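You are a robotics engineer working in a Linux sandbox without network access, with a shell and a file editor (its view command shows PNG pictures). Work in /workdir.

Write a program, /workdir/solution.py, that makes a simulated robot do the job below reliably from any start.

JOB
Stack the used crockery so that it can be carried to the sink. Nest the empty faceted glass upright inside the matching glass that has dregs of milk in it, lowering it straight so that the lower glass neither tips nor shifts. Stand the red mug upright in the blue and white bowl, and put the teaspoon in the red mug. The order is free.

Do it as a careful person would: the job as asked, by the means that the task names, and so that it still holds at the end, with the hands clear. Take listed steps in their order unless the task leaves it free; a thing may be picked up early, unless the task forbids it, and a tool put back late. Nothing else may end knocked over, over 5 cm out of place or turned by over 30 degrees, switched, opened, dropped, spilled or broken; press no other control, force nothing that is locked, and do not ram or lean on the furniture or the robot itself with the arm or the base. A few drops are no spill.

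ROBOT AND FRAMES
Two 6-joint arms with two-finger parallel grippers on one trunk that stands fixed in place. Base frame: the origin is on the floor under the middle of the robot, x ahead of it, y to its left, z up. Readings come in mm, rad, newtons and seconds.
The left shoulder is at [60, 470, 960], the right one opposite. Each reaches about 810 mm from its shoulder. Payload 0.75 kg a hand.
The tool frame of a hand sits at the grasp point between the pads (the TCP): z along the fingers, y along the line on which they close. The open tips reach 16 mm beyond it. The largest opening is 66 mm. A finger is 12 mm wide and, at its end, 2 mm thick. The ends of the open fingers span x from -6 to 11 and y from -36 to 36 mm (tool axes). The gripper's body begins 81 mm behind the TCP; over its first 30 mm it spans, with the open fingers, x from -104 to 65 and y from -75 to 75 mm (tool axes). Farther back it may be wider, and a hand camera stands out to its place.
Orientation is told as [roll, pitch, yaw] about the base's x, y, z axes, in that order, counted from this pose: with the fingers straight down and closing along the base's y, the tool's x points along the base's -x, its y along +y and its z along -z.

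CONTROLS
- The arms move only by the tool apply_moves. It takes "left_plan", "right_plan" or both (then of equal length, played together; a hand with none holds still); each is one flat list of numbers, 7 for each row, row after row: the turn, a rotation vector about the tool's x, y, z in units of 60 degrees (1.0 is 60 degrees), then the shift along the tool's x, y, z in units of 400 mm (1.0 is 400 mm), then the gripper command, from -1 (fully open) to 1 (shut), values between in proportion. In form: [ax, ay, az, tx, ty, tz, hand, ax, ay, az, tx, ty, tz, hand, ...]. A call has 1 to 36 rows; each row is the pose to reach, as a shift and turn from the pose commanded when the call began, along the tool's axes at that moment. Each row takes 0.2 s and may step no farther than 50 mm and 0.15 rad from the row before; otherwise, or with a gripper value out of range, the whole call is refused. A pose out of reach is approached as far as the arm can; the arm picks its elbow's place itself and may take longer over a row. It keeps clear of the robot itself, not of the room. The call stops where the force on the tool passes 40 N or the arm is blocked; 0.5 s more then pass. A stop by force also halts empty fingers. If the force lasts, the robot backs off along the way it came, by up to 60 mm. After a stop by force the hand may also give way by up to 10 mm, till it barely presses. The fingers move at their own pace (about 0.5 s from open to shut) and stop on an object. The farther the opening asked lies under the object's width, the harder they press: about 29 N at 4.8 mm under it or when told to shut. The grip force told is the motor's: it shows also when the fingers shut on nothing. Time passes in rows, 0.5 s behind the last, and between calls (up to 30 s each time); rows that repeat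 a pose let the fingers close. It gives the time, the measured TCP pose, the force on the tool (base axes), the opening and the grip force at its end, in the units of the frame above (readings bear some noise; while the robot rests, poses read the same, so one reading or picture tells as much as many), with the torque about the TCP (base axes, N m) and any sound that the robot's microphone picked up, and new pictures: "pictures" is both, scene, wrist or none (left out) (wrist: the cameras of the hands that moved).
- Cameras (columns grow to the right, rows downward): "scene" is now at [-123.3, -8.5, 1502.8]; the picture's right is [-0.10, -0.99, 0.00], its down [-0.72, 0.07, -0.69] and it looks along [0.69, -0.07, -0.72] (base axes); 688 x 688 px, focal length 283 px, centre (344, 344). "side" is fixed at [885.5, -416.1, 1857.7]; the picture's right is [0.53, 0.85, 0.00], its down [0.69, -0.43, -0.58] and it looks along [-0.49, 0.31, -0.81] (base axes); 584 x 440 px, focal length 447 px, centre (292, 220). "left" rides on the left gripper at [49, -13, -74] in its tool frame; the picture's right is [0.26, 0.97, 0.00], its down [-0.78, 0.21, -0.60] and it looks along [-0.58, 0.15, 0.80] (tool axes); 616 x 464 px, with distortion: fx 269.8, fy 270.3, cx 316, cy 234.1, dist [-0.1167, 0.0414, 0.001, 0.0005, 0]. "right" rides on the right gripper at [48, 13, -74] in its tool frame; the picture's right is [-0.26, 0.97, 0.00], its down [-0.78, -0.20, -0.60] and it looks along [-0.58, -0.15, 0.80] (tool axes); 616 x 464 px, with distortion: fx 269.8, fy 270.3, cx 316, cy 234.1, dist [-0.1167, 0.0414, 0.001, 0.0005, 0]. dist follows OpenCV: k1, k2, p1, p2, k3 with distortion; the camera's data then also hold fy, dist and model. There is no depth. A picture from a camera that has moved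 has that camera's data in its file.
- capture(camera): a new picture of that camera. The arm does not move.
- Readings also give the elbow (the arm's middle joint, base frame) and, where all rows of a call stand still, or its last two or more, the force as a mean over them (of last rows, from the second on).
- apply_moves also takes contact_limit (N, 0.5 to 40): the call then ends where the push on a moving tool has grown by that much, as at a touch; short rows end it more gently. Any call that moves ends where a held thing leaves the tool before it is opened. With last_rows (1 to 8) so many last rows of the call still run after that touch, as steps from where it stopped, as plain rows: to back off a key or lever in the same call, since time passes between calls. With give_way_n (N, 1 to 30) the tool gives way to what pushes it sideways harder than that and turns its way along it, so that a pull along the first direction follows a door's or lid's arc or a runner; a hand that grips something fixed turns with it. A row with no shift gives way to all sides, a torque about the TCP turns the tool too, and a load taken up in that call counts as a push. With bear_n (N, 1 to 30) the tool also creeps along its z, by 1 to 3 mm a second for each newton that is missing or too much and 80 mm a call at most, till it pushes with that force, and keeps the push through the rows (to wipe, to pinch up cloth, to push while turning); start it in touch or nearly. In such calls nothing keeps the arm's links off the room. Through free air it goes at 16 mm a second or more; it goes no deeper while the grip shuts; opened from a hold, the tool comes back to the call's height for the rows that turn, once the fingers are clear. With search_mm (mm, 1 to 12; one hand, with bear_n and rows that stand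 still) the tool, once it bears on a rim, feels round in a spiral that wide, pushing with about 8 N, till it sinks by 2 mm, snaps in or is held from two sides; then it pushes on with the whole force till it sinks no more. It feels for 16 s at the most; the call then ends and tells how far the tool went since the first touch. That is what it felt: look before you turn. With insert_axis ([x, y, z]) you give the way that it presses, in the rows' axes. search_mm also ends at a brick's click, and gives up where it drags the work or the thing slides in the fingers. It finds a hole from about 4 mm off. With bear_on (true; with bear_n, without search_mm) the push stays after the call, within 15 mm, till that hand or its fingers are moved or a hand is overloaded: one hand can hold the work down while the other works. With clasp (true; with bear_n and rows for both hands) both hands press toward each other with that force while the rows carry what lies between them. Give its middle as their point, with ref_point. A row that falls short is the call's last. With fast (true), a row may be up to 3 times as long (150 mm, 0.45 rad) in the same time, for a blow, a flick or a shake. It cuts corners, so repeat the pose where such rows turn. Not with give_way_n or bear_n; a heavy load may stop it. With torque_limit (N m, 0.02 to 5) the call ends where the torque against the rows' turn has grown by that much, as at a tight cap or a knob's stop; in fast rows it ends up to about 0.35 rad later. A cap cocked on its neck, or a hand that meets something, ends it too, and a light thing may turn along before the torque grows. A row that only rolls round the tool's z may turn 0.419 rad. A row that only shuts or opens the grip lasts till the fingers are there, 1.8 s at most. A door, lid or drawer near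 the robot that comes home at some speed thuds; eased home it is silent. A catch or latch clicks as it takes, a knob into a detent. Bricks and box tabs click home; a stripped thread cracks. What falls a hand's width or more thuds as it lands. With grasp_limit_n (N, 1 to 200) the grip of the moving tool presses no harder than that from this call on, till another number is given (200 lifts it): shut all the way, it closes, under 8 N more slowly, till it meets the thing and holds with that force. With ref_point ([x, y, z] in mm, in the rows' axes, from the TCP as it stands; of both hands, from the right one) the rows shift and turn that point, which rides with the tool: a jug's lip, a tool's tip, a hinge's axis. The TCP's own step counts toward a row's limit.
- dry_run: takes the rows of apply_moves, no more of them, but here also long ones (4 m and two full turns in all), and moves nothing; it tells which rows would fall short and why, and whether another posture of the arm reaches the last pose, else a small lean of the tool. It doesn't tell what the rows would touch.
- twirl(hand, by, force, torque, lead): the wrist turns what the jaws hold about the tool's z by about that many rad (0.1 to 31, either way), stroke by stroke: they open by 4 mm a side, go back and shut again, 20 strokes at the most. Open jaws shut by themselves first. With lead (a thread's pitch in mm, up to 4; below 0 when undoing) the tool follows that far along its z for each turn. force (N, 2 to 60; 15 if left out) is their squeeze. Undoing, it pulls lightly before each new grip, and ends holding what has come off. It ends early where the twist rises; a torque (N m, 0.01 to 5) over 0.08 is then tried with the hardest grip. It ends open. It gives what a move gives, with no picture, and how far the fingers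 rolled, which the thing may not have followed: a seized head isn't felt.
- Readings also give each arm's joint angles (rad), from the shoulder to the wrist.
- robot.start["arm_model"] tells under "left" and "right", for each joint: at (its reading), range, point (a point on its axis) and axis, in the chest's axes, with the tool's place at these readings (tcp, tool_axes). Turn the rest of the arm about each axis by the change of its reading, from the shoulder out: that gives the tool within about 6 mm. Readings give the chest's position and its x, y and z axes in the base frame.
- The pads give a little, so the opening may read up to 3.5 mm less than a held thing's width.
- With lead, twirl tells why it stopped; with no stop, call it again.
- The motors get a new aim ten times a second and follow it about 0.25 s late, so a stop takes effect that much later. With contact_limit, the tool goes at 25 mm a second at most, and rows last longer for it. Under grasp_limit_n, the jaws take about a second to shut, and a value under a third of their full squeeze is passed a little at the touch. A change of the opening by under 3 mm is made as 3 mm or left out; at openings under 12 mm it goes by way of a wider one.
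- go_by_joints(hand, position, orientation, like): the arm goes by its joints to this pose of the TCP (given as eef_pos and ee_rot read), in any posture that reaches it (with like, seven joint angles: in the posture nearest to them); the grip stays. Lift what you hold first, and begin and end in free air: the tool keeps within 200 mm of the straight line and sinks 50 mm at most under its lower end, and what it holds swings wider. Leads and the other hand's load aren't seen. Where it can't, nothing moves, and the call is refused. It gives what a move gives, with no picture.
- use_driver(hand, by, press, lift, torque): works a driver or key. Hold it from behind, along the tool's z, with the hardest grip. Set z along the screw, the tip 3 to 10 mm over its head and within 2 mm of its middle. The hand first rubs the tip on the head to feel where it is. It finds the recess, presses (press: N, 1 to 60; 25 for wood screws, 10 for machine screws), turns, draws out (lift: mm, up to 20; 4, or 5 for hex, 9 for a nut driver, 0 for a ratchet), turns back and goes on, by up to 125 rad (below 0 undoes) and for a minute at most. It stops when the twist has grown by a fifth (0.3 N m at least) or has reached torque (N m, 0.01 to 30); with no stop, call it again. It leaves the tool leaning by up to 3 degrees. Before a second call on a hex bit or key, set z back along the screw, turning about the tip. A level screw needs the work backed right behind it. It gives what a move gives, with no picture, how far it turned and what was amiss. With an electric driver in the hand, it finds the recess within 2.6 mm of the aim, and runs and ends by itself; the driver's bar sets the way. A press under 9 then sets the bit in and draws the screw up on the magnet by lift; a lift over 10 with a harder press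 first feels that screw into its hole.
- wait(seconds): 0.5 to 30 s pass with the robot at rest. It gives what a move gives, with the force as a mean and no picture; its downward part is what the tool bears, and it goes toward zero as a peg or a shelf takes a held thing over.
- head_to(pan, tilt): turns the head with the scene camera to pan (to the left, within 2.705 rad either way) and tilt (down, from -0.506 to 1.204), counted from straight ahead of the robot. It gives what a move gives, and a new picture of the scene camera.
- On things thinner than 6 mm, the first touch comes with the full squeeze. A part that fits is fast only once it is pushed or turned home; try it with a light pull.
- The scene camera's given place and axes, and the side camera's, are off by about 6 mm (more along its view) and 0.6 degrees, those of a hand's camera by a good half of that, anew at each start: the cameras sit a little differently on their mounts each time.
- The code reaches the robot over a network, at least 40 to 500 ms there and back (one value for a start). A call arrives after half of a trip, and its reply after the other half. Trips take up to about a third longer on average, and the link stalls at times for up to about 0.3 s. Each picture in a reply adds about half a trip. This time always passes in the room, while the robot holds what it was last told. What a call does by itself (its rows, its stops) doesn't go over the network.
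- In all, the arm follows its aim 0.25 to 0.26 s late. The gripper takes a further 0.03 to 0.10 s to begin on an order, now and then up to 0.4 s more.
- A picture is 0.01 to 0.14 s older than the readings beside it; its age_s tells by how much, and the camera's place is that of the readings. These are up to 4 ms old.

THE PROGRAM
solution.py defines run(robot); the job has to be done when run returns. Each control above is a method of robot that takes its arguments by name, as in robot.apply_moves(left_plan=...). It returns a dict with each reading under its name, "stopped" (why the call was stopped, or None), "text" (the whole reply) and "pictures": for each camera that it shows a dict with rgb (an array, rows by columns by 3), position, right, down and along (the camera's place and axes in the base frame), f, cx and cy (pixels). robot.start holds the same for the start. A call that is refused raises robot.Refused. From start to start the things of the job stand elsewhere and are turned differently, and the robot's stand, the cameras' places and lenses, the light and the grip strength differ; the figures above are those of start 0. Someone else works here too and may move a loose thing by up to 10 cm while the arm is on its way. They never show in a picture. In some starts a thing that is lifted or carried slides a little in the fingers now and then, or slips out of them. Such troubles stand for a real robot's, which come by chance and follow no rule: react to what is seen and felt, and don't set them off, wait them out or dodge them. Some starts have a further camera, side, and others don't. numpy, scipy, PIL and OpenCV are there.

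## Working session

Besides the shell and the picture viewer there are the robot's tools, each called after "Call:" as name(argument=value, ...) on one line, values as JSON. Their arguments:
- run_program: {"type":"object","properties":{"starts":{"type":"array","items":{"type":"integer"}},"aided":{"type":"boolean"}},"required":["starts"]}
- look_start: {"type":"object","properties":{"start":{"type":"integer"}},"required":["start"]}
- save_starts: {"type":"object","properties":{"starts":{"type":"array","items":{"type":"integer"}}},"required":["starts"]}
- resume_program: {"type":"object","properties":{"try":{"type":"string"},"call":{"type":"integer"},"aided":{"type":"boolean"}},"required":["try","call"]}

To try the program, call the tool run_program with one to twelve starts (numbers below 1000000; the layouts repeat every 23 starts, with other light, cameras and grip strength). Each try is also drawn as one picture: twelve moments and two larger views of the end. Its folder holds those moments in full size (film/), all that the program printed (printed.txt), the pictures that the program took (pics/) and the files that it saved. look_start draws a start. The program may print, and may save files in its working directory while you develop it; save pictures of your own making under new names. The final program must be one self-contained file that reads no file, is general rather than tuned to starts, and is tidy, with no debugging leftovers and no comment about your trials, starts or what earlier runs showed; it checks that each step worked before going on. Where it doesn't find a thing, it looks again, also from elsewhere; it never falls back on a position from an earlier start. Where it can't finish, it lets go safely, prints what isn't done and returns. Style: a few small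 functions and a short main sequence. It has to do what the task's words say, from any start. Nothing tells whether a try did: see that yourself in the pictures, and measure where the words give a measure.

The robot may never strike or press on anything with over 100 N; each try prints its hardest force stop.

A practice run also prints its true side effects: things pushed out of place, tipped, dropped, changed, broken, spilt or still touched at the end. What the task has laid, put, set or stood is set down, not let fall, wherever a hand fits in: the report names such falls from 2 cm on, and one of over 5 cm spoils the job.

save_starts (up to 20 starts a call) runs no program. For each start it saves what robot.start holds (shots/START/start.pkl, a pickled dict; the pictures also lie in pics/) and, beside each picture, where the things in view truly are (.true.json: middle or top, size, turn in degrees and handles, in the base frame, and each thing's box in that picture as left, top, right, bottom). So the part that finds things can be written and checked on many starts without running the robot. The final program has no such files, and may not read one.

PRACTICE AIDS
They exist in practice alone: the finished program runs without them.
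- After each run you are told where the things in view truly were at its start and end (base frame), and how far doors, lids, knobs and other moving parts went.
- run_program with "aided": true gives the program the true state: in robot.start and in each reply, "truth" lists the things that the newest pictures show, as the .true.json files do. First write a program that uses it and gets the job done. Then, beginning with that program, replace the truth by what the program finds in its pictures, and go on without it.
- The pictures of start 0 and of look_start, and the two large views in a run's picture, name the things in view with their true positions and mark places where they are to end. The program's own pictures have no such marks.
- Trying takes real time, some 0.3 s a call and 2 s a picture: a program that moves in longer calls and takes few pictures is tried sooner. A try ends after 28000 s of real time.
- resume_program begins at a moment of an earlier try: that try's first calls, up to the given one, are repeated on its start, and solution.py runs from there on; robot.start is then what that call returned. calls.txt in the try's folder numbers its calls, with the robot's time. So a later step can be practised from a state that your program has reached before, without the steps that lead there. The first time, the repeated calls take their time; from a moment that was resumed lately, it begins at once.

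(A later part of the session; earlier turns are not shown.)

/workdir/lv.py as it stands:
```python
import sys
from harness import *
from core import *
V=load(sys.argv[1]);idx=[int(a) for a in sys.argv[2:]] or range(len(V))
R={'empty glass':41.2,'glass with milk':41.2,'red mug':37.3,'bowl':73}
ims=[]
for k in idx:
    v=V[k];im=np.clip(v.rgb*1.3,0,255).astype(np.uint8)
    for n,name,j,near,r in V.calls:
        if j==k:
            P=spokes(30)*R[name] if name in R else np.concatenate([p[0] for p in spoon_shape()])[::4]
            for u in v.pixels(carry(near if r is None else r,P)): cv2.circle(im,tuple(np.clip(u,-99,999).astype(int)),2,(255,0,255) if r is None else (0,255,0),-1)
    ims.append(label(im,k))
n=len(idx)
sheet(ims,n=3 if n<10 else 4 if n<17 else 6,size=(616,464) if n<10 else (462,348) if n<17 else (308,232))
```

Call:
run_program(starts=[4], aided=true)

```text
start 4: the program crashed; ended at 102 s after 54 calls; force stops 1, the hardest at 44 N; side effects: bistro glass is still touched; picture: runs/009_start4/film.png
truly, at the start (base frame, mm): faceted glass middle [348.0, -135.0, 965.0], turned -56.0 degrees; faceted glass middle [443.0, -378.0, 965.0], turned 24.0 degrees; mug middle [399.0, 5.0, 967.0], turned -72.0 degrees; cereal bowl middle [403.0, 349.0, 954.0], turned 119.0 degrees; teaspoon middle [298.0, 128.0, 927.0], turned -99.0 degrees; black probe middle [545.0, 478.0, 926.0], turned -90.0 degrees; red probe middle [570.0, 478.0, 926.0], turned -90.0 degrees; hob screw middle [590.0, -460.0, 928.0], turned -90.0 degrees; hob screw middle [586.0, -550.0, 923.0], turned -87.0 degrees; hob screw middle [612.0, -518.0, 923.0], turned 47.0 degrees; plug fuse middle [619.0, 455.0, 923.0], turned -82.0 degrees; black test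 lead middle [584.0, 635.0, 923.0]; red test lead middle [608.0, 595.0, 923.0]; blanking cap middle [620.0, -330.0, 944.0], turned -90.0 degrees; gas union middle [620.0, -330.0, 935.0], turned -90.0 degrees; insulating tape middle [600.0, -680.0, 929.0], turned -90.0 degrees
truly, at the end (base frame, mm): faceted glass middle [373.0, -201.0, 978.0], turned -89.0 degrees; faceted glass middle [443.0, -378.0, 965.0], turned 24.0 degrees; mug middle [399.0, 5.0, 967.0], turned -72.0 degrees; cereal bowl middle [403.0, 349.0, 954.0], turned 119.0 degrees; teaspoon middle [298.0, 128.0, 927.0], turned -99.0 degrees; cross-head screwdriver middle [550.0, -120.0, 934.0], turned 86.0 degrees; pliers middle [621.0, -102.0, 928.0], turned -81.0 degrees; blanking cap middle [620.0, -330.0, 944.0], turned -90.0 degrees; gas union middle [620.0, -330.0, 935.0], turned -90.0 degrees; black probe middle [545.0, 478.0, 926.0], turned -90.0 degrees; detail brush middle [690.0, -285.0, 928.0], turned -114.0 degrees; red probe middle [570.0, 478.0, 926.0], turned -90.0 degrees; spanner middle [575.0, 110.0, 924.0], turned -107.0 degrees; wire brush middle [698.0, -30.0, 940.0], turned -79.0 degrees; plug fuse middle [619.0, 455.0, 923.0], turned -82.0 degrees; tool drawer middle [515.0, -481.0, 774.0], slid to 0.0 (shut 0.0, open 420.0)
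truly, parts that move: tool drawer slides from 0 (shut) to 420 (open) mm: 0 at the start, 0 to 0 on the way, 0 at the end
ne, as far along as the tool got
   slide c54 (1.5,) {'contact_limit': 5} False off [-2.  -1.5 13.5 -0.2  0.2 -0.2] F [-8.9, -7.8, -7.3] gap 4.0
END t 101.6 calls 54 real 129
Traceback (most recent call last):
  File "/workdir/core.py", line 976, in carry_out
    if put(kitchen, thing, target):
       ~~~^^^^^^^^^^^^^^^^^^^^^^^^
  File "/workdir/core.py", line 955, in put
    set_down(hand, goal)
    ~~~~~~~~^^^^^^^^^^^^
  File "/workdir/core.py", line 926, in set_down
    hand.settle(raised(goal @ inv(hand.hold), 12))
    ~~~~~~~~~~~^^^^^^^^^^^^^^^^^^^^^^^^^^^^^^^^^^^
  File "/workdir/harness.py", line 39, in g
    r=f(*a,**k)
  File "/workdir/core.py", line 683, in settle
    self.slide(target)
    ~~~~~~~~~~^^^^^^^^
  File "/workdir/harness.py", line 39, in g
    r=f(*a,**k)
  File "/workdir/core.py", line 677, in slide
    return self.follow([self.survey.joints(nudged(start, change * (i + 1) / count)) for i in range(count)],
           ~~~~~~~~~~~^^^^^^^^^^^^^^^^^^^^^^^^^^^^^^^^^^^^^^^^^^^^^^^^^^^^^^^^^^^^^^^^^^^^^^^^^^^^^^^^^^^^^
  File "/workdir/core.py", line 650, in follow
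    through = self.send(aims + aims[-1:], **options)
  File "/workdir/core.py", line 636, in send
    raise Trouble(f"the {self.side} arm {self.reply['stopped']}")
core.Trouble: the right arm stopped in row 6 (right hand): the force on the tool passed its limit at 44 N (the readings are from after the stop); the commanded pose is now the measured one

During handling of the above exception, another exception occurred:

Traceback (most recent call last):
  File "/workdir/harness.py", line 65, in run
    try: fn(w)
         ~~^^^
  File "/workdir/core.py", line 997, in run
    if not carry_out(kitchen, thing, target):
           ~~~~~~~~~^^^^^^^^^^^^^^^^^^^^^^^^
  File "/workdir/core.py", line 980, in carry_out
    recover(kitchen)
    ~~~~~~~^^^^^^^^^
  File "/workdir/core.py", line 967, in recover
    set_down(hand, hover(kitchen, hand, places[:60], hand.lowest(hand.tool)))
    ~~~~~~~~^^^^^^^^^^^^^^^^^^^^^^^^^^^^^^^^^^^^^^^^^^^^^^^^^^^^^^^^^^^^^^^^^
  File "/workdir/core.py", line 929, in set_down
    raise Trouble(f"the {thing.name} does not go down")
core.Trouble: the empty glass does not go down
```

```bash
cd /workdir && cut -c1-250 runs/009_start4/printed.txt | head -70; wc -l core.py; python lv.py 009
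```

```text
overview bowl [array([404., 347.]), array([406., 347.])]
overview red mug [array([398.,  16.]), array([ 482., -101.]), array([535., -72.])]
overview glass with milk [array([ 450., -392.])]
overview empty glass [array([ 352., -142.]), array([405.,  17.]), array([465., 535.])]
overview teaspoon [array([295., 125.]), array([589., 264.]), array([584., 126.])]
calib left 3 [ 1.2  0.8 -0.6 -2.7  0.3 -3.1] [-3.   0.8  8. ]
calib right 3 [-0.3  0.2  0.1  0.4  0.1 -1.3] [-0.5  0.5 -0.8]
 v6 c21 sure glass with milk: a=0.88 [ 441.9 -377.9 1006.4] yaw -0 tilt 0.0 d [ 1.7  0.1 -3.6] | err [-1.1  0.1 -3.6] true yaw 24.0 tilt 0
 v7 c23 sure glass with milk: a=0.88 [ 443.1 -381.1  999.1] yaw -0 tilt 0.0 d [ 1.2 -3.1 -7.3] | err [  0.1  -3.1 -10.9] true yaw 24.0 tilt 0
  located glass with milk [ 443.1 -381.1  999.1] yaw -0 tilt 0.0 | err [  0.1  -3.1 -10.9] true yaw 24.0 tilt 0
 v8 c25 sure empty glass: a=0.86 [ 347.9 -133.3 1005.3] yaw -0 tilt 0.0 d [ 1.5  0.8 -4.7] | err [-0.1  1.7 -4.7] true yaw -56.0 tilt 0
 v9 c27 sure empty glass: a=0.82 [ 347.4 -134.  1004.3] yaw -0 tilt 0.0 d [-0.5 -0.7 -1.1] | err [-0.6  1.  -5.7] true yaw -56.0 tilt 0
  located empty glass [ 347.4 -134.  1004.3] yaw -0 tilt 0.0 | err [-0.6  1.  -5.7] true yaw -56.0 tilt 0
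PLAN t52 empty glass right tilt 0 [0.9 0.2 1.5 0.  1.4 2.2]  [-0.1  0.3  0.5  0.2 -0.1 -1.2] [-0.  -0.  -4.4] 14
 v10 c29 sure empty glass: a=0.84 [ 349.  -136.3 1002. ] yaw 0 tilt 0.0 d [ 1.6 -2.3 -2.3] | err [ 1.  -1.3 -8. ] true yaw -56.0 tilt 0
 v11 c31 sure empty glass: a=0.74 [ 348.9 -136.6 1004.3] yaw 0 tilt 0.0 d [-0.2 -0.3  2.3] | err [ 0.9 -1.6 -5.7] true yaw -56.0 tilt 0
   settle c33 off [-0.5 -0.3  1.6  0.3  0.1  0.1]
   slide c34 (5,) {} True off [ 0.6 -1.1 -1.4  0.1 -0.2 -0.3] F [1.8, 2.2, 7.1] gap 28.0
   slide c36 (4,) {} True off [-0.4 -0.7 -4.7 -0.5  0.5  0.1] F [0.1, 0.4, -12.2] gap 5.2
 v12 c37 held empty glass: a=0.95 [ 347.5 -137.9 1024.8] yaw 0 tilt 2.5 d [-0.9 -0.8  0.8] | err [ 0.5  1.1 -2.2] true yaw -59.0 tilt 4
 v13 c39 held empty glass: a=0.85 [ 347.  -138.1 1127. ] yaw 0 tilt 2.3 d [-0.2 -0.2  0.2] | err [ 1.   0.9 -2. ] true yaw -59.0 tilt 5
 v14 c41 held empty glass: a=0.90 [ 540.8 -438.1 1120.7] yaw -45 tilt 1.4 d [ 0.9 -0.5 -0.5] | err [-0.2 -3.1 -3.3] true yaw -104.0 tilt 4
 v14 c41 sure glass with milk: a=0.70 [ 435.7 -377.   999.6] yaw 0 tilt 0.0 d [-7.4  4.   0.5] | err [ -7.3   1.  -10.4] true yaw 24.0 tilt 0
 v15 c43 held empty glass: a=0.77 [ 434.2 -378.  1114. ] yaw -45 tilt 4.7 d [-1.3  0.  -0.8] | err [-2.8 -1.  -2. ] true yaw -104.0 tilt 1
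   settle c44 off [-0.6  0.4  0.9 -0.2 -0.2  0. ]
   STOP 45 stopped in row 3 (right hand): the force on the tool changed by as much as was asked; the commanded pose now lies on the row's line, as far along as the tool got
   slide c45 (6,) {'contact_limit': 14} False off [-0.4  0.7 43.6 -0.2  0.  -0.1] F [5.5, 1.7, 1.2] gap 4.0
 v16 c46 held empty glass: a=0.86 [ 434.8 -376.2 1099.5] yaw -45 tilt 2.9 d [-0.4  0.2 -0.8] | err [ 0.8 -2.2 -3.5] true yaw -104.0 tilt 5
   STOP 47 stopped in row 6 (right hand): the force on the tool passed its limit at 44 N (the readings are from after the stop); the commanded pose is now the measured one
Trying again, as the right arm stopped in row 6 (right hand): the force on the tool passed its limit at 44 N (the readings are from after the stop); the commanded pose is now the measured one.
   settle c50 off [-0.4 -0.1 -0.4 -0.2 -0.  -0.1]
   slide c51 (6,) {'contact_limit': 14} True off [-0.5  0.2  0.4  0.   0.  -0.1] F [13.8, 12.8, 5.2] gap 4.0
 v17 c52 held empty glass: a=0.85 [ 378.4 -199.3 1039.8] yaw -30 tilt 4.8 d [-0.1  0.6 -0.5] | err [ 2.4  2.7 -5.2] true yaw -89.0 tilt 8
   settle c53 off [-0.2 -0.7  1.3 -0.1 -0.  -0.1]
   STOP 54 stopped in row 6 (right hand): the force on the tool changed by as much as was asked; the commanded pose now lies on the row's line, as far along as the tool got
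   slide c54 (1.5,) {'contact_limit': 5} False off [-2.  -1.5 13.5 -0.2  0.2 -0.2] F [-8.9, -7.8, -7.3] gap 4.0
END t 101.6 calls 54 real 129
Traceback (most recent call last):
  File "/workdir/core.py", line 976, in carry_out
    if put(kitchen, thing, target):
       ~~~^^^^^^^^^^^^^^^^^^^^^^^^
  File "/workdir/core.py", line 955, in put
    set_down(hand, goal)
    ~~~~~~~~^^^^^^^^^^^^
  File "/workdir/core.py", line 926, in set_down
    hand.settle(raised(goal @ inv(hand.hold), 12))
    ~~~~~~~~~~~^^^^^^^^^^^^^^^^^^^^^^^^^^^^^^^^^^^
  File "/workdir/harness.py", line 39, in g
    r=f(*a,**k)
  File "/workdir/core.py", line 683, in settle
    self.slide(target)
    ~~~~~~~~~~^^^^^^^^
  File "/workdir/harness.py", line 39, in g
    r=f(*a,**k)
  File "/workdir/core.py", line 677, in slide
    return self.follow([self.survey.joints(nudged(start, change * (i + 1) / count)) for i in range(count)],
           ~~~~~~~~~~~^^^^^^^^^^^^^^^^^^^^^^^^^^^^^^^^^^^^^^^^^^^^^^^^^^^^^^^^^^^^^^^^^^^^^^^^^^^^^^^^^^^^^
  File "/workdir/core.py", line 650, in follow
    through = self.send(aims + aims[-1:], **options)
  File "/workdir/core.py", line 636, in send
    raise Trouble(f"the {self.side} arm {self.reply['stopped']}")
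core.Trouble: the right arm stopped in row 6 (right hand): the force on the tool passed its limit at 44 N (the readings are from after the stop); the commanded pose is now the measured one

During handling of the above exception, another exception occurred:

Traceback (most recent call last):
999 core.py
```

View /workdir/v/a.png

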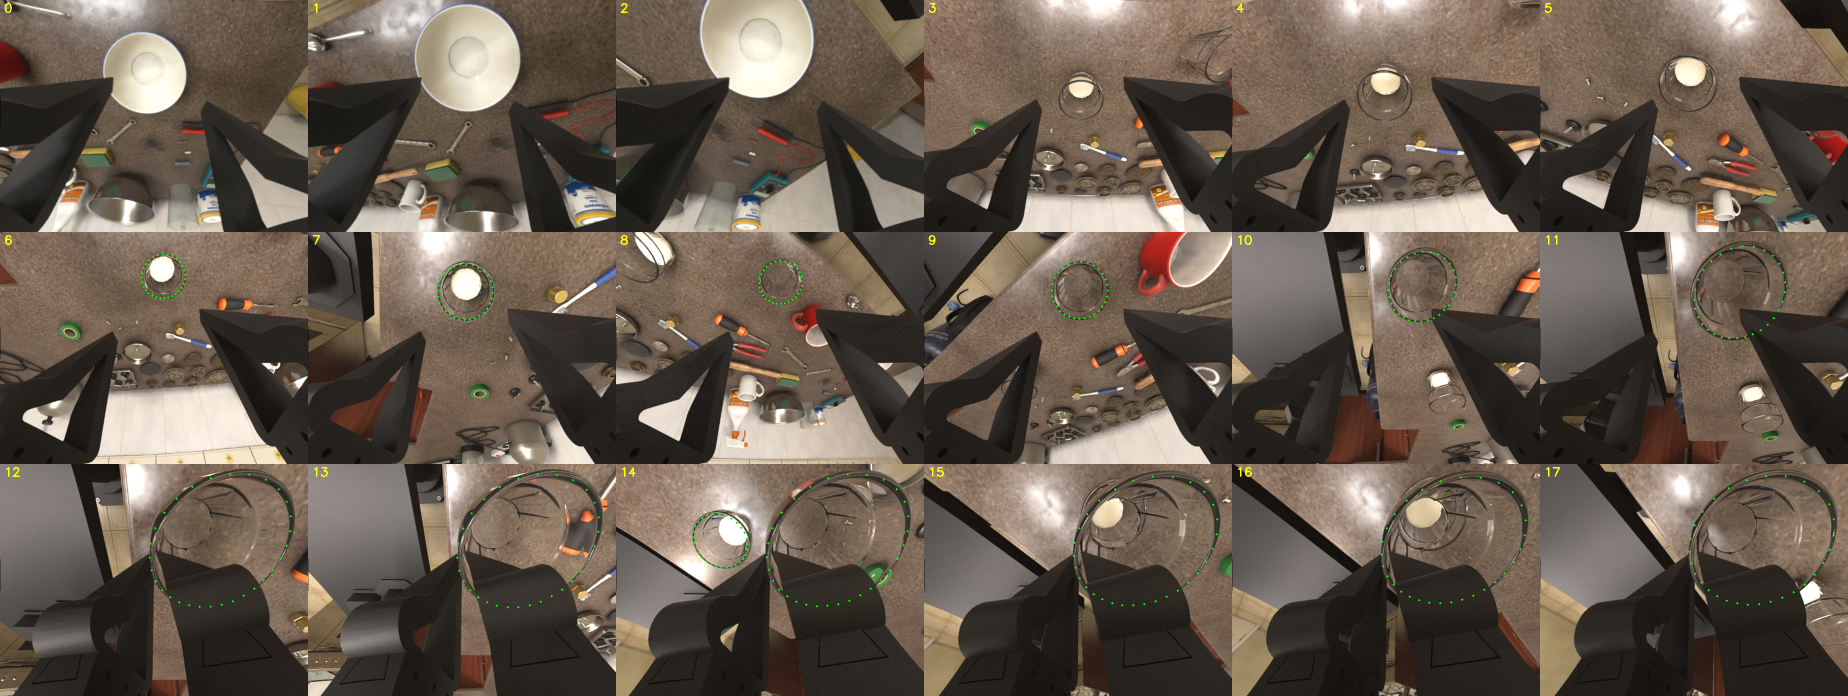

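```bash
cd /workdir && cat build.sh && cat src/a_geom.py src/b_view.py
```

```text
#!/bin/bash
cd /workdir; cat src/[a-z]_*.py > core.py
"""Stack the used crockery: glass into glass, mug into bowl, teaspoon into mug.

The head camera finds the things roughly. Each hand then works by its own camera, whose true
pose it gets from the grain of the counter, because the arms' readings are some degrees off.
Lengths are in mm, angles in rad, and poses are 4x4 matrices in the base frame.
"""
import itertools
from dataclasses import dataclass

import cv2
import numpy as np
from scipy.optimize import least_squares
from scipy.spatial.transform import Rotation

COUNTER = 920.0
UP = np.array([0.0, 0.0, 1.0])
DEG = np.pi / 180


class Trouble(Exception):
    """A step did not work out."""


# ---------------------------------------------------------------- geometry

def pose(position=(0, 0, 0), turn=(0, 0, 0)):
    """Pose from a position and a rotation vector."""
    T = np.eye(4)
    T[:3, :3] = cv2.Rodrigues(np.array(turn, float))[0]
    T[:3, 3] = position
    return T


def turn_x(angle):
    return pose(turn=(angle, 0, 0))


def turn_y(angle):
    return pose(turn=(0, angle, 0))


def turn_z(angle):
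    return pose(turn=(0, 0, angle))


def turn_of(T):
    return Rotation.from_matrix(T[:3, :3]).as_rotvec()


def carry(T, points):
    return np.asarray(points) @ T[:3, :3].T + T[:3, 3]


def nudged(T, change):
    """T shifted by change[:3] and turned about its own origin by change[3:] (base axes)."""
    out = pose(turn=change[3:]) @ T
    out[:3, 3] = T[:3, 3] + change[:3]
    return out


def raised(T, height):
    return pose(UP * height) @ T


def difference(T, base):
    """The change that nudges base to T."""
    return np.r_[T[:3, 3] - base[:3, 3], turn_of(T @ inv(base))]


def heading(vector):
    return np.arctan2(vector[1], vector[0])


def spokes(count):
    angles = np.arange(count) * 2 * np.pi / count
    return np.stack([np.cos(angles), np.sin(angles), 0 * angles], -1)


def level_grid(middle, half, height, step):
    """Points of a level square or rectangle; rows run along x and columns along y."""
    x, y = (m + np.arange(-h, h + step / 2, step) for m, h in zip(middle, np.ones(2) * half))
    return np.stack(np.broadcast_arrays(x[:, None], y, height), -1)


inv, norm = np.linalg.inv, np.linalg.norm
FINGERS_DOWN = turn_y(np.pi)


# ---------------------------------------------------------------- arm

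UPPER_ARM, FOREARM, WRIST_TO_TCP, ELBOW_OFFSET = 305.9, 300.0, 200.0, 0.1974
JOINT_LOW = np.array([-2.0, -1.2, 0.42, -2.9, 0.2, -2.95])
JOINT_HIGH = np.array([2.0, 1.15, 2.75, 2.9, 2.12, 2.95])


def shoulder(side):
    return np.array([60.0, 470.0 if side == "left" else -470.0, 960.0])


def forward(side, joints):
    """Tool pose at six joint angles, counted as on the right arm."""
    pan, lift, elbow, roll, pitch, spin = joints
    return (pose(shoulder(side)) @ turn_z(pan) @ turn_y(lift + ELBOW_OFFSET) @ pose(UP * UPPER_ARM)
            @ turn_y(elbow - ELBOW_OFFSET) @ pose(UP * FOREARM)
            @ turn_z(roll) @ turn_y(pitch) @ turn_z(spin) @ pose(UP * WRIST_TO_TCP))


def inverse(side, T):
    """Joint angles for a tool pose; beyond its reach the arm comes out straight."""
    wrist = carry(T, -UP * WRIST_TO_TCP) - shoulder(side)
    cosine = (wrist @ wrist - UPPER_ARM ** 2 - FOREARM ** 2) / (2 * UPPER_ARM * FOREARM)
    bend = np.arccos(np.clip(cosine, -1, 1))
    lift = (np.arctan2(norm(wrist[:2]), wrist[2])
            - np.arctan2(FOREARM * np.sin(bend), UPPER_ARM + FOREARM * np.cos(bend)))
    M = (turn_z(heading(wrist)) @ turn_y(lift + bend)).T @ T
    return np.array([heading(wrist), lift - ELBOW_OFFSET, bend + ELBOW_OFFSET,
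                     np.arctan2(M[1, 2], M[0, 2]), np.arccos(np.clip(M[2, 2], -1, 1)),
                     np.arctan2(M[2, 1], -M[2, 0])])


def joint_room(side, T):
    """How far the tightest joint stays from the end of its working range at this pose."""
    joints = inverse(side, T)
    return min((joints - JOINT_LOW).min(), (JOINT_HIGH - joints).min())


# ---------------------------------------------------------------- pictures

GREY = (1 / 3, 1 / 3, 1 / 3)


class View:
    """A picture, as logarithms of its colours with nan where it is masked, and its camera."""

    def __init__(self, picture):
        self.tone = np.log(picture["rgb"].astype(np.float32) + 10)
        self.focal = np.array([picture["f"], picture.get("fy", picture["f"])])
        self.centre = np.array([picture["cx"], picture["cy"]]) - 0.5
        self.dist = picture.get("dist", np.zeros(5))
        self.camera = pose(picture["position"])
        axes = np.array([picture["right"], picture["down"], picture["along"]]).T
        self.camera[:3, :3] = Rotation.from_matrix(axes).as_matrix()

    def pixels(self, points):
        x, y, z = np.moveaxis(carry(inv(self.camera), points).astype(np.float32), -1, 0)
        x, y = x / np.maximum(z, 1), y / np.maximum(z, 1)
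        k1, k2, p1, p2, k3 = self.dist
        r2 = np.minimum(x * x + y * y, 4)
        gain = 1 + r2 * (k1 + r2 * (k2 + r2 * k3)) + 2 * (p1 * y + p2 * x)
        return np.stack([x * gain + p2 * r2, y * gain + p1 * r2], -1) * self.focal + self.centre

    def sample(self, points, mix=GREY):
        """This mix of the colours, or these columns of mixes, where the points appear."""
        pixels = self.pixels(points).astype(np.float32)
        flat = np.resize(pixels, (pixels.size // 2000 + 1, 1000, 2))
        values = cv2.remap(self.tone, flat, None, cv2.INTER_LINEAR, borderValue=(np.nan,) * 3)
        return values.reshape(-1, 3)[:pixels.size // 2].reshape(pixels.shape[:-1] + (3,)) @ np.float32(mix)

    def pixel_size(self, point):
        return norm(point - self.camera[:3, 3]) / self.focal[0]

    def hide(self, points):
        """Mask what lies within the outline of these points."""
        cv2.fillConvexPoly(self.tone, cv2.convexHull(self.pixels(points).astype(np.int32)), (np.nan,) * 3)


def finger_points(gap, slack=0.0, step=6.0):
    """Corners of cuts through both fingers in the tool frame: (finger, cut, corner, xyz)."""
    back = np.arange(-slack, 72, step)
    cuts = [[(3.5 + edge * (5 + flare * b + slack), gap / 2 + thick * b + out, 16 - b)
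             for flare, thick, out in ((0.36, 0.08, -slack), (0.2, 0.5, 2 + slack))
             for edge in (-1, 1)] for b in back]
    return np.array([cuts, np.multiply(cuts, (1, -1, 1))])


def hand_view(picture, tool, mount, gap):
    """A hand camera's view with the tool at this pose, and the fingers masked."""
    view = View(picture)
    view.camera = tool @ mount
    for finger in finger_points(gap, slack=1.5):
        for near, far in zip(finger, finger[1:]):
            view.hide(carry(tool, np.r_[near, far]))
    return view


def calibrate_mount(pictures, mount):
    """The camera's true pose on the hand, from the outline of the wide open fingertips."""
    corners = np.array([(-11.9, 36.5, -12.4), (-1.5, 33.2, 16), (8.8, 33.2, 16), (9, 34.5, 16),
                        (12.2, 46.6, -5.2)])
    edges = [(corners[0], corners[1], (-1, -1, 0)), (corners[1], corners[2], (0, -1, 0)),
             (corners[3], corners[4], (1, 0, 0))]
    outline = np.array([[(a + (b - a) * t + np.multiply(out, s)) * (1, side, 1)
                         for a, b, out in edges for t in np.linspace(0.1, 0.9, 8) for side in (1, -1)]
                        for s in (-0.6, 0.6)])
    views = [View(picture) for picture in pictures]
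    for view in views:
        view.camera = mount
    best = np.zeros(3)
    for step, count in ((1.0, 11), (0.25, 5)):
        shifts = best + step * np.array(list(itertools.product(range(-count, count + 1), repeat=3)))
        score = 0
        for view in views:
            inside, outside = view.sample(outline[:, None] - shifts[:, None], np.eye(3))
            score = score + np.minimum(np.nan_to_num(norm(outside - inside, axis=-1)), 0.4).mean(1)
        best = shifts[np.argmax(score)]
    return pose(best) @ mount


def grain(view, points):
    """The counter's fine grain at a grid of points, and where it can be seen."""
    grey = view.sample(points)
    seen = cv2.erode(np.isfinite(grey).astype(np.uint8), np.ones((7, 7)))
    grey = np.nan_to_num(grey, nan=4.5)
    detail = cv2.GaussianBlur(grey, (0, 0), 0.8) - cv2.GaussianBlur(grey, (0, 0), 3.0)
    return np.clip(detail, -0.08, 0.08), seen


def match_grain(a, b, edge, reach, patch=11):
    """Spots of the counter that both views show, as rays in the frames of their cameras."""
    middle = (a.camera[:3, 3] + b.camera[:3, 3]) / 2
    step = max(a.camera[2, 3] - COUNTER, b.camera[2, 3] - COUNTER) / a.focal[0]
    points = level_grid(middle, 320 * step, COUNTER, step)
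    (first, first_seen), (second, second_seen) = grain(a, points), grain(b, points)
    usable = cv2.erode(first_seen & second_seen & (points[..., 0] > edge + 10), np.ones((2 * patch + 1,) * 2))
    wide = patch + int(reach / step)
    pairs = []
    for i, j in itertools.product(range(wide, len(points) - wide, 16), repeat=2):
        if not usable[i, j]:
            continue
        fit = cv2.matchTemplate(second[i - wide:i + wide + 1, j - wide:j + wide + 1],
                                first[i - patch:i + patch + 1, j - patch:j + patch + 1],
                                cv2.TM_CCOEFF_NORMED)
        u, v = np.unravel_index(fit.argmax(), fit.shape)
        if fit[u, v] > 0.45 and 0 < min(u, v) and max(u, v) < len(fit) - 1:
            shift = np.array([u + peak_offset(*fit[u - 1:u + 2, v]), v + peak_offset(*fit[u, v - 1:v + 2])])
            pairs.append((points[i, j], points[i, j] + np.r_[shift - wide + patch, 0] * step))
    if len(pairs) < 15:
        return None
    pairs = np.array(pairs)
    _, good = cv2.findHomography(pairs[:, 0, :2].copy(), pairs[:, 1, :2].copy(), cv2.RANSAC, 0.7 * step)
    if good is None or good.sum() < 15:
        return None
    pairs = pairs[good.ravel() > 0][::good.sum() // 80 + 1]
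    return carry(inv(a.camera), pairs[:, 0]), carry(inv(b.camera), pairs[:, 1])


def peak_offset(before, peak, after):
    return 0.5 * (before - after) / np.minimum(before - 2 * peak + after, -1e-6)


class Survey:
    """An arm's true geometry: the errors of its joints and of its camera's seat are fitted so
    that its pictures agree on the level counter."""

    DOUBT = np.repeat([1.5 * DEG, 2.5 * DEG, 1.5, 0.5 * DEG], 3)

    def __init__(self, side, mount, edge):
        self.side, self.mount, self.edge = side, mount, edge
        self.errors = np.zeros(12)
        self.views, self.readings, self.matches = [], [], {}

    def tool(self, joints):
        """The true tool pose at these joint readings."""
        return forward(self.side, joints + self.errors[:6]) @ pose(*self.errors[6:].reshape(2, 3))

    def joints(self, tool):
        """The joint readings at this true tool pose."""
        return inverse(self.side, tool @ inv(pose(*self.errors[6:].reshape(2, 3)))) - self.errors[:6]

    def add(self, view, joints):
        """Take in a view and tie it to some earlier ones, as far as they fit."""
        apart = [norm(difference(view.camera, old.camera) * (1, 1, 1, 30, 30, 30)) for old in self.views]
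        order = [i for i in np.argsort(apart) if 25 < apart[i] < 300]
        new = len(self.views)
        self.views.append(view)
        self.readings.append(joints)
        for reach in (16, 4) if order else ():
            for old in order[:2] + order[2:][len(order) // 3:][:1]:
                rays = match_grain(self.views[old], view, self.edge, reach)
                if rays is not None:
                    self.matches[old, new] = rays
            self.adjust()
        while self.matches:
            strains = [np.sqrt(np.mean(off ** 2)) for off in self.misfits(self.errors)[2:]]
            if max(strains) < 1.2:
                break
            del self.matches[list(self.matches)[np.argmax(strains)]]
            self.adjust()

    def misfits(self, errors):
        """How unlikely these errors are in themselves, and how many pixels each match is off."""
        self.errors, parts = errors, []
        tools = [self.tool(joints) for joints in self.readings]
        for view, tool in zip(self.views, tools):
            view.camera = tool @ self.mount
        for (i, j), (rays, seen) in self.matches.items():
            a, b = self.views[i], self.views[j]
            rays = rays @ a.camera[:3, :3].T
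            spots = carry(inv(b.camera), a.camera[:3, 3] + rays * (COUNTER - a.camera[2, 3]) / rays[:, 2:])
            parts.append(((spots[:, :2] / spots[:, 2:] - seen[:, :2] / seen[:, 2:]) * b.focal).ravel())
        shift = (tools[0] - forward(self.side, self.readings[0]))[:3, 3]
        return [errors / self.DOUBT, shift / 4] + parts

    def adjust(self):
        fit = least_squares(lambda share: np.concatenate(self.misfits(share * self.DOUBT)),
                            self.errors / self.DOUBT, max_nfev=5)
        self.misfits(fit.x * self.DOUBT)
```

```bash
cd /workdir && cat src/c_find.py src/d_things.py
```

```text
# ---------------------------------------------------------------- finding things

@dataclass(frozen=True)
class Ring:
    """A circle that shows on a vessel: a dark line, or the end of its white inside."""
    radius: float
    mix: tuple
    clear: float
    line: bool = False

    def contrast(self, view, points, outward):
        """How the circle stands out at these points, with 1 for clearly and nan for hidden."""
        pixel = view.pixel_size(points.reshape(-1, 3).mean(0))
        width = max(3.0, 1.6 * pixel) if self.line else max(1.2, 1.2 * pixel)
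        inner, on, outer = view.sample(np.array([points + s * width * outward for s in (-1, 0, 1)]), self.mix)
        return (np.minimum(inner, outer) - on if self.line else inner - outer) / self.clear

    def score(self, view, rims):
        """The share of the circle that stands out, for each of these poses of it."""
        total = seen = 0
        for spoke in spokes(36):
            outward = rims[..., :3, :3] @ spoke
            contrast = self.contrast(view, rims[..., :3, 3] + self.radius * outward, outward)
            total, seen = total + np.nan_to_num(np.clip(contrast, -0.3, 1)), seen + np.isfinite(contrast)
        return total / np.maximum(seen, 18)

    def fit(self, view, rim, doubt):
        """The pose near rim that fits best, given how far each of its six parts may be off,
        and the share of the circle's visible part that agrees with it."""
        rays, change = spokes(90), np.zeros(6)
        pixel = view.pixel_size(rim[:3, 3])
        for reach in (4, 2, 1.5):
            T = rim @ pose(change[:3], change[3:])
            offsets = np.linspace(-1, 1, 33) * reach * max(1, pixel)
            points = carry(T, rays[:, None] * (self.radius + offsets[:, None]))
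            contrast = cv2.GaussianBlur(self.contrast(view, points, rays[:, None] @ T[:3, :3].T), (9, 1), 0)
            seen = np.isfinite(contrast).all(1)
            peak = np.nan_to_num(contrast).argmax(1)
            found = seen & (np.nan_to_num(contrast).max(1) > 0.4) & (peak > 0) & (peak < 32)
            if found.sum() < 12:
                return rim, 0.0
            sights = points[found, peak[found]] - view.camera[:3, 3]

            def misfit(share):
                back = inv(rim @ pose(*(share * doubt).reshape(2, 3)))
                eye, lines = carry(back, view.camera[:3, 3]), sights @ back[:3, :3].T
                return np.r_[(norm(eye - lines * eye[2] / lines[:, 2:], axis=1) - self.radius) / max(pixel, 0.5),
                             share]

            result = least_squares(misfit, change / doubt, loss="soft_l1")
            change = result.x * doubt
        return rim @ pose(change[:3], change[3:]), (abs(result.fun[:-6]) < 1.5).sum() / max(seen.sum(), 30)


def poses_at(points):
    poses = np.tile(np.eye(4), points.shape[:-1] + (1, 1))
    poses[..., :3, 3] = points
    return poses


GLASS_RIM = Ring(41.2, GREY, 0.2, line=True)
MILK = Ring(27.0, GREY, 0.5)
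MUG_RIM = Ring(37.3, (0, 0.5, 0.5), 0.5)
BOWL_RIM = Ring(73.0, (1, 0, 0), 0.5)
RED, BLUE = (1.7, -0.85, -0.85), (-10, 0, 10)
MILK_LEVEL = COUNTER + 17


def peaks(score, poses, apart, count=12):
    """The poses at the highest local peaks of a map of scores, with these scores."""
    tops = score >= cv2.dilate(score, np.ones((2 * apart + 1,) * 2))
    return [(poses[tops][i], score[tops][i]) for i in np.argsort(-score[tops])[:count]]


def spoon_shape():
    """Points on and beside the spoon's handle, and on and beside its bowl."""
    x = np.linspace(-66, 16, 22)
    line = np.stack([x, 0 * x, np.interp(x, (-70, -50, 15), (2.5, 3.5, 13))], -1)
    flank = np.outer(np.interp(x, (-60, 15), (4.2, 2)) + 5, (0, 1, 0))
    rays = spokes(24)
    bowl = [rays * (23 * share, 14.5 * share, 0) + (47, 0, 9) for share in (0.3, 0.6, 0.85)]
    return ((np.r_[line, line + flank * 0.2, line - flank * 0.2],
             np.r_[line + flank, line - flank, [(x, 0, 2) for x in range(-86, -74, 2)]]),
            (np.concatenate(bowl), (rays * (31, 22, 0) + (47, 0, 6))[abs(rays[:, 0] + 1) > 0.01]))


def oddness(view, points, step):
    """From 0 to 1, how unlike the counter round it each point of a level grid looks."""
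    colours = view.sample(points, np.array([GREY, (-3, 3, 0), (0, 2, -2)]).T)
    seen = np.isfinite(colours).all(-1)
    colours = np.nan_to_num(colours - np.ma.median(np.ma.masked_invalid(colours), 1, keepdims=True).filled(0))
    around = cv2.medianBlur(np.clip(128 + 80 * colours, 0, 255).astype(np.uint8), int(25 / step) * 2 + 1)
    odd = norm(cv2.GaussianBlur(colours, (0, 0), 1.2 / step) - (around - 127.5) / 80, axis=-1)
    return np.where(seen, np.clip(odd / np.median(odd[seen]) / 3 - 0.4, 0, 1), 0.15).astype(np.float32)


def match_spoon(view, middle, reach, angles):
    """The likeliest poses of the spoon round a point, with scores from 0 to 1."""
    step, half = max(1.0, 0.6 * view.pixel_size(middle)), 100
    points = level_grid(middle, np.add(reach, half), COUNTER, step)
    odd, size = oddness(view, points, step), int(half / step)
    slant = (middle - view.camera[:3, 3]) / (view.camera[2, 3] - COUNTER)
    scores = []
    for angle in angles:
        parts = []
        for part in spoon_shape():
            kernel = np.zeros((2 * size + 1,) * 2, np.float32)
            for spots, sign in zip(part, (1, -1)):
                spots = carry(turn_z(angle), spots) + spots[:, 2:] * slant
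                np.add.at(kernel, tuple(np.clip(np.rint(spots[:, :2].T / step).astype(int), -size, size) + size),
                          sign / len(spots))
            parts.append(np.maximum(cv2.filter2D(odd, -1, kernel), 0)[size:-size, size:-size])
        scores.append(np.sqrt(parts[0] * parts[1]))
    poses = poses_at(points[size:-size, size:-size]) @ np.array([turn_z(a) for a in angles])[np.argmax(scores, 0)]
    return peaks(np.max(scores, 0), poses, int(50 / step), 3)


def find_edge(view):
    """Where the counter begins: its front is lighter than the cupboard under it."""
    points = level_grid((350, 0), (200, 300), COUNTER - 38, 3)
    rows = np.ma.median(np.ma.masked_invalid(view.sample(points, (0, 0.5, 0.5))), 1)
    return points[(rows[2:] - rows[:-2]).argmax() + 1, 0, 0]


# ---------------------------------------------------------------- the things

STANDING = np.array([5, 5, 1.5, 1e-3, 1e-3, 1e-3])
HELD = np.array([3, 3, 3, 4 * DEG, 4 * DEG, 1e-3])


@dataclass(eq=False)
class Vessel:
    """A round piece of crockery. Its pose is that of the middle of its rim, with x toward a handle."""
    name: str
    ring: Ring
    height: float
    tint: tuple = None
    milk: bool = False
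    handle: bool = False
    seat: tuple = None
    pose: np.ndarray = None
    gaps = (1.0, 12.0)
    wrist = (0, 0, 0)

    def outline(self):
        rays = spokes(16)
        body = np.r_[rays * (self.ring.radius + 3), rays * self.ring.radius - UP * self.height]
        return np.r_[body, [(78, 0, -15), (78, 0, -60)]] if self.handle else body

    def is_raised(self, rim):
        return rim[2, 3] > COUNTER + self.height + 7

    def looks_right(self, view, rim):
        """Whether the vessel with this rim has the colour, or the milk or none, that it should."""
        if self.tint is not None:
            wall = [spokes(36) * (self.ring.radius + 1 - 0.1 * depth) - UP * depth for depth in (0, 3, 10, 25)]
            return (view.sample(carry(rim, wall), self.tint) > 1).any(0).mean() > 0.15
        pool = level_grid(rim[:2, 3], 4 * max(1, view.pixel_size(rim[:3, 3])), MILK_LEVEL, 1.5)
        milk = MILK.score(view, poses_at(pool)).max() > 0.45
        return np.isfinite(view.sample(pool)).any() and milk == (self.milk or self.is_raised(rim))

    def candidates(self, view, middle, reach):
        """Poses round a point at which the view shows such a vessel, the likeliest first."""
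        step = max(1.5, 0.7 * view.pixel_size(middle))
        rims = poses_at(level_grid(middle, reach, middle[2], step))
        score = self.ring.score(view, rims)
        if self.milk:
            score += cv2.dilate(MILK.score(view, raised(rims, MILK_LEVEL - middle[2])), np.ones((7, 7)))
        return [rim for rim, _ in peaks(score, rims, int(30 / step)) if self.looks_right(view, rim)]

    def measure(self, view, near):
        """The exact pose close to this one, or None if the view does not show the vessel there."""
        rims = near @ poses_at(level_grid((0, 0), 10, 0, 1))
        rim, agreement = self.ring.fit(view, peaks(self.ring.score(view, rims), rims, 1)[0][0],
                                       HELD if self.is_raised(near) else STANDING)
        return rim if agreement > 0.55 else None

    def measure_held(self, view, near):
        """The pose close to this one of the vessel in the hand, or None if it is not there."""
        changes = np.random.default_rng(0).normal(size=(3000, 6)) * HELD * np.linspace(0, 2, 3000)[:, None]
        rims = poses_at(changes[:, :3])
        rims[:, :3, :3] = Rotation.from_rotvec(changes[:, 3:]).as_matrix()
        rim, agreement = self.ring.fit(view, near @ rims[self.ring.score(view, near @ rims).argmax()], HELD)
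        return rim if agreement > 0.5 else None

    def turned(self, views, rim):
        """The rim's pose, turned so that its x points to where the views show a handle."""
        if not self.handle:
            return rim
        bow = np.array([(50, 0, -15), (60, 0, -16), (68, 0, -23), (72, 0, -35), (70, 0, -50), (60, 0, -66)])
        turns = [rim @ turn_z(angle) for angle in np.arange(0, 360, 4) * DEG]
        points = np.array([[carry(T, bow + (0, aside, 0)) for T in turns] for aside in (0, 13, -13)])
        score = 0
        for view in views:
            on, left, right = np.clip(np.nan_to_num(view.sample(points, self.tint)) - 0.6, 0, 0.6)
            score = score + np.maximum(on - np.maximum(left, right), 0).mean(1)
        return turns[score.argmax()]

    def grasps(self):
        """Ways to pinch the wall at the rim, as (cost, tool pose in the vessel's frame)."""
        radius = self.ring.radius - 0.5
        for azimuth, facing, tilt in itertools.product(range(-165, 181, 15), (1, -1), range(-40, 51, 10)):
            if not self.handle or abs(azimuth) > 50:
                cost = (tilt / (30 if self.handle else 20)) ** 2 + 0.5 * (tilt < 0)
                yield cost, (turn_z(azimuth * DEG) @ pose((radius, 0, -9)) @ turn_z(facing * np.pi / 2)
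                             @ FINGERS_DOWN @ turn_y(tilt * DEG) @ pose((-3.5, 0, -8)))

    def rests_at(self, view, goal):
        """Whether the view shows the vessel standing at this goal."""
        found = self.measure(view, goal)
        if found is None:
            return False
        self.pose = found
        return abs(found[2, 3] - goal[2, 3]) < 7 and found[2, 2] > np.cos(10 * DEG)

    def seats(self):
        """Poses at rest in the vessel that it goes into, in that one's frame."""
        return [turn_z(angle) @ pose(self.seat) for angle in np.arange(0, 360, 15) * DEG]


@dataclass(eq=False)
class Spoon:
    """The teaspoon. Its pose is that of the counter under its middle, with x toward its bowl."""
    pose: np.ndarray = None
    name, height = "teaspoon", 0.0
    gaps = (3.0, 14.0)
    wrist = (-150, 0, 0)

    def outline(self):
        return np.array([(x, y * half, z) for x, half in ((-72, 6), (-25, 6), (20, 10), (47, 16), (72, 6))
                         for y in (-1, 1) for z in (0, 14)])

    def candidates(self, view, middle, reach):
        return [T for T, _ in match_spoon(view, middle, reach, np.arange(0, 360, 6) * DEG)]

    def measure(self, view, near):
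        T, score = match_spoon(view, near[:3, 3], 6, heading(near[:, 0]) + np.arange(-5, 6) * DEG)[0]
        return T if score > 0.4 else None

    def measure_held(self, view, near):
        return near

    def turned(self, views, T):
        return T

    def grasps(self):
        """Ways to pinch the handle by its edges; fingers that lean toward the bowl suit the mug best."""
        for facing, lean in itertools.product((0, np.pi), range(-50, 46, 5)):
            tilt = lean * DEG * (1 if facing else -1)
            yield (((lean - 25) / 30) ** 2 + 0.3 * (facing > 0),
                   pose((-48, 0, 5 * abs(np.sin(tilt)))) @ turn_z(facing) @ FINGERS_DOWN @ turn_y(tilt)
                   @ pose((-3.5, 0, -16)))

    def rests_at(self, view, goal):
        return True

    def seats(self):
        """Poses with the tip on the mug's floor and the handle leaning toward its rim."""
        return [turn_z(angle) @ pose((16, 0, -89)) @ turn_y(68 * DEG) @ pose((-70, 0, -9))
                for angle in np.arange(0, 360, 15) * DEG]
```

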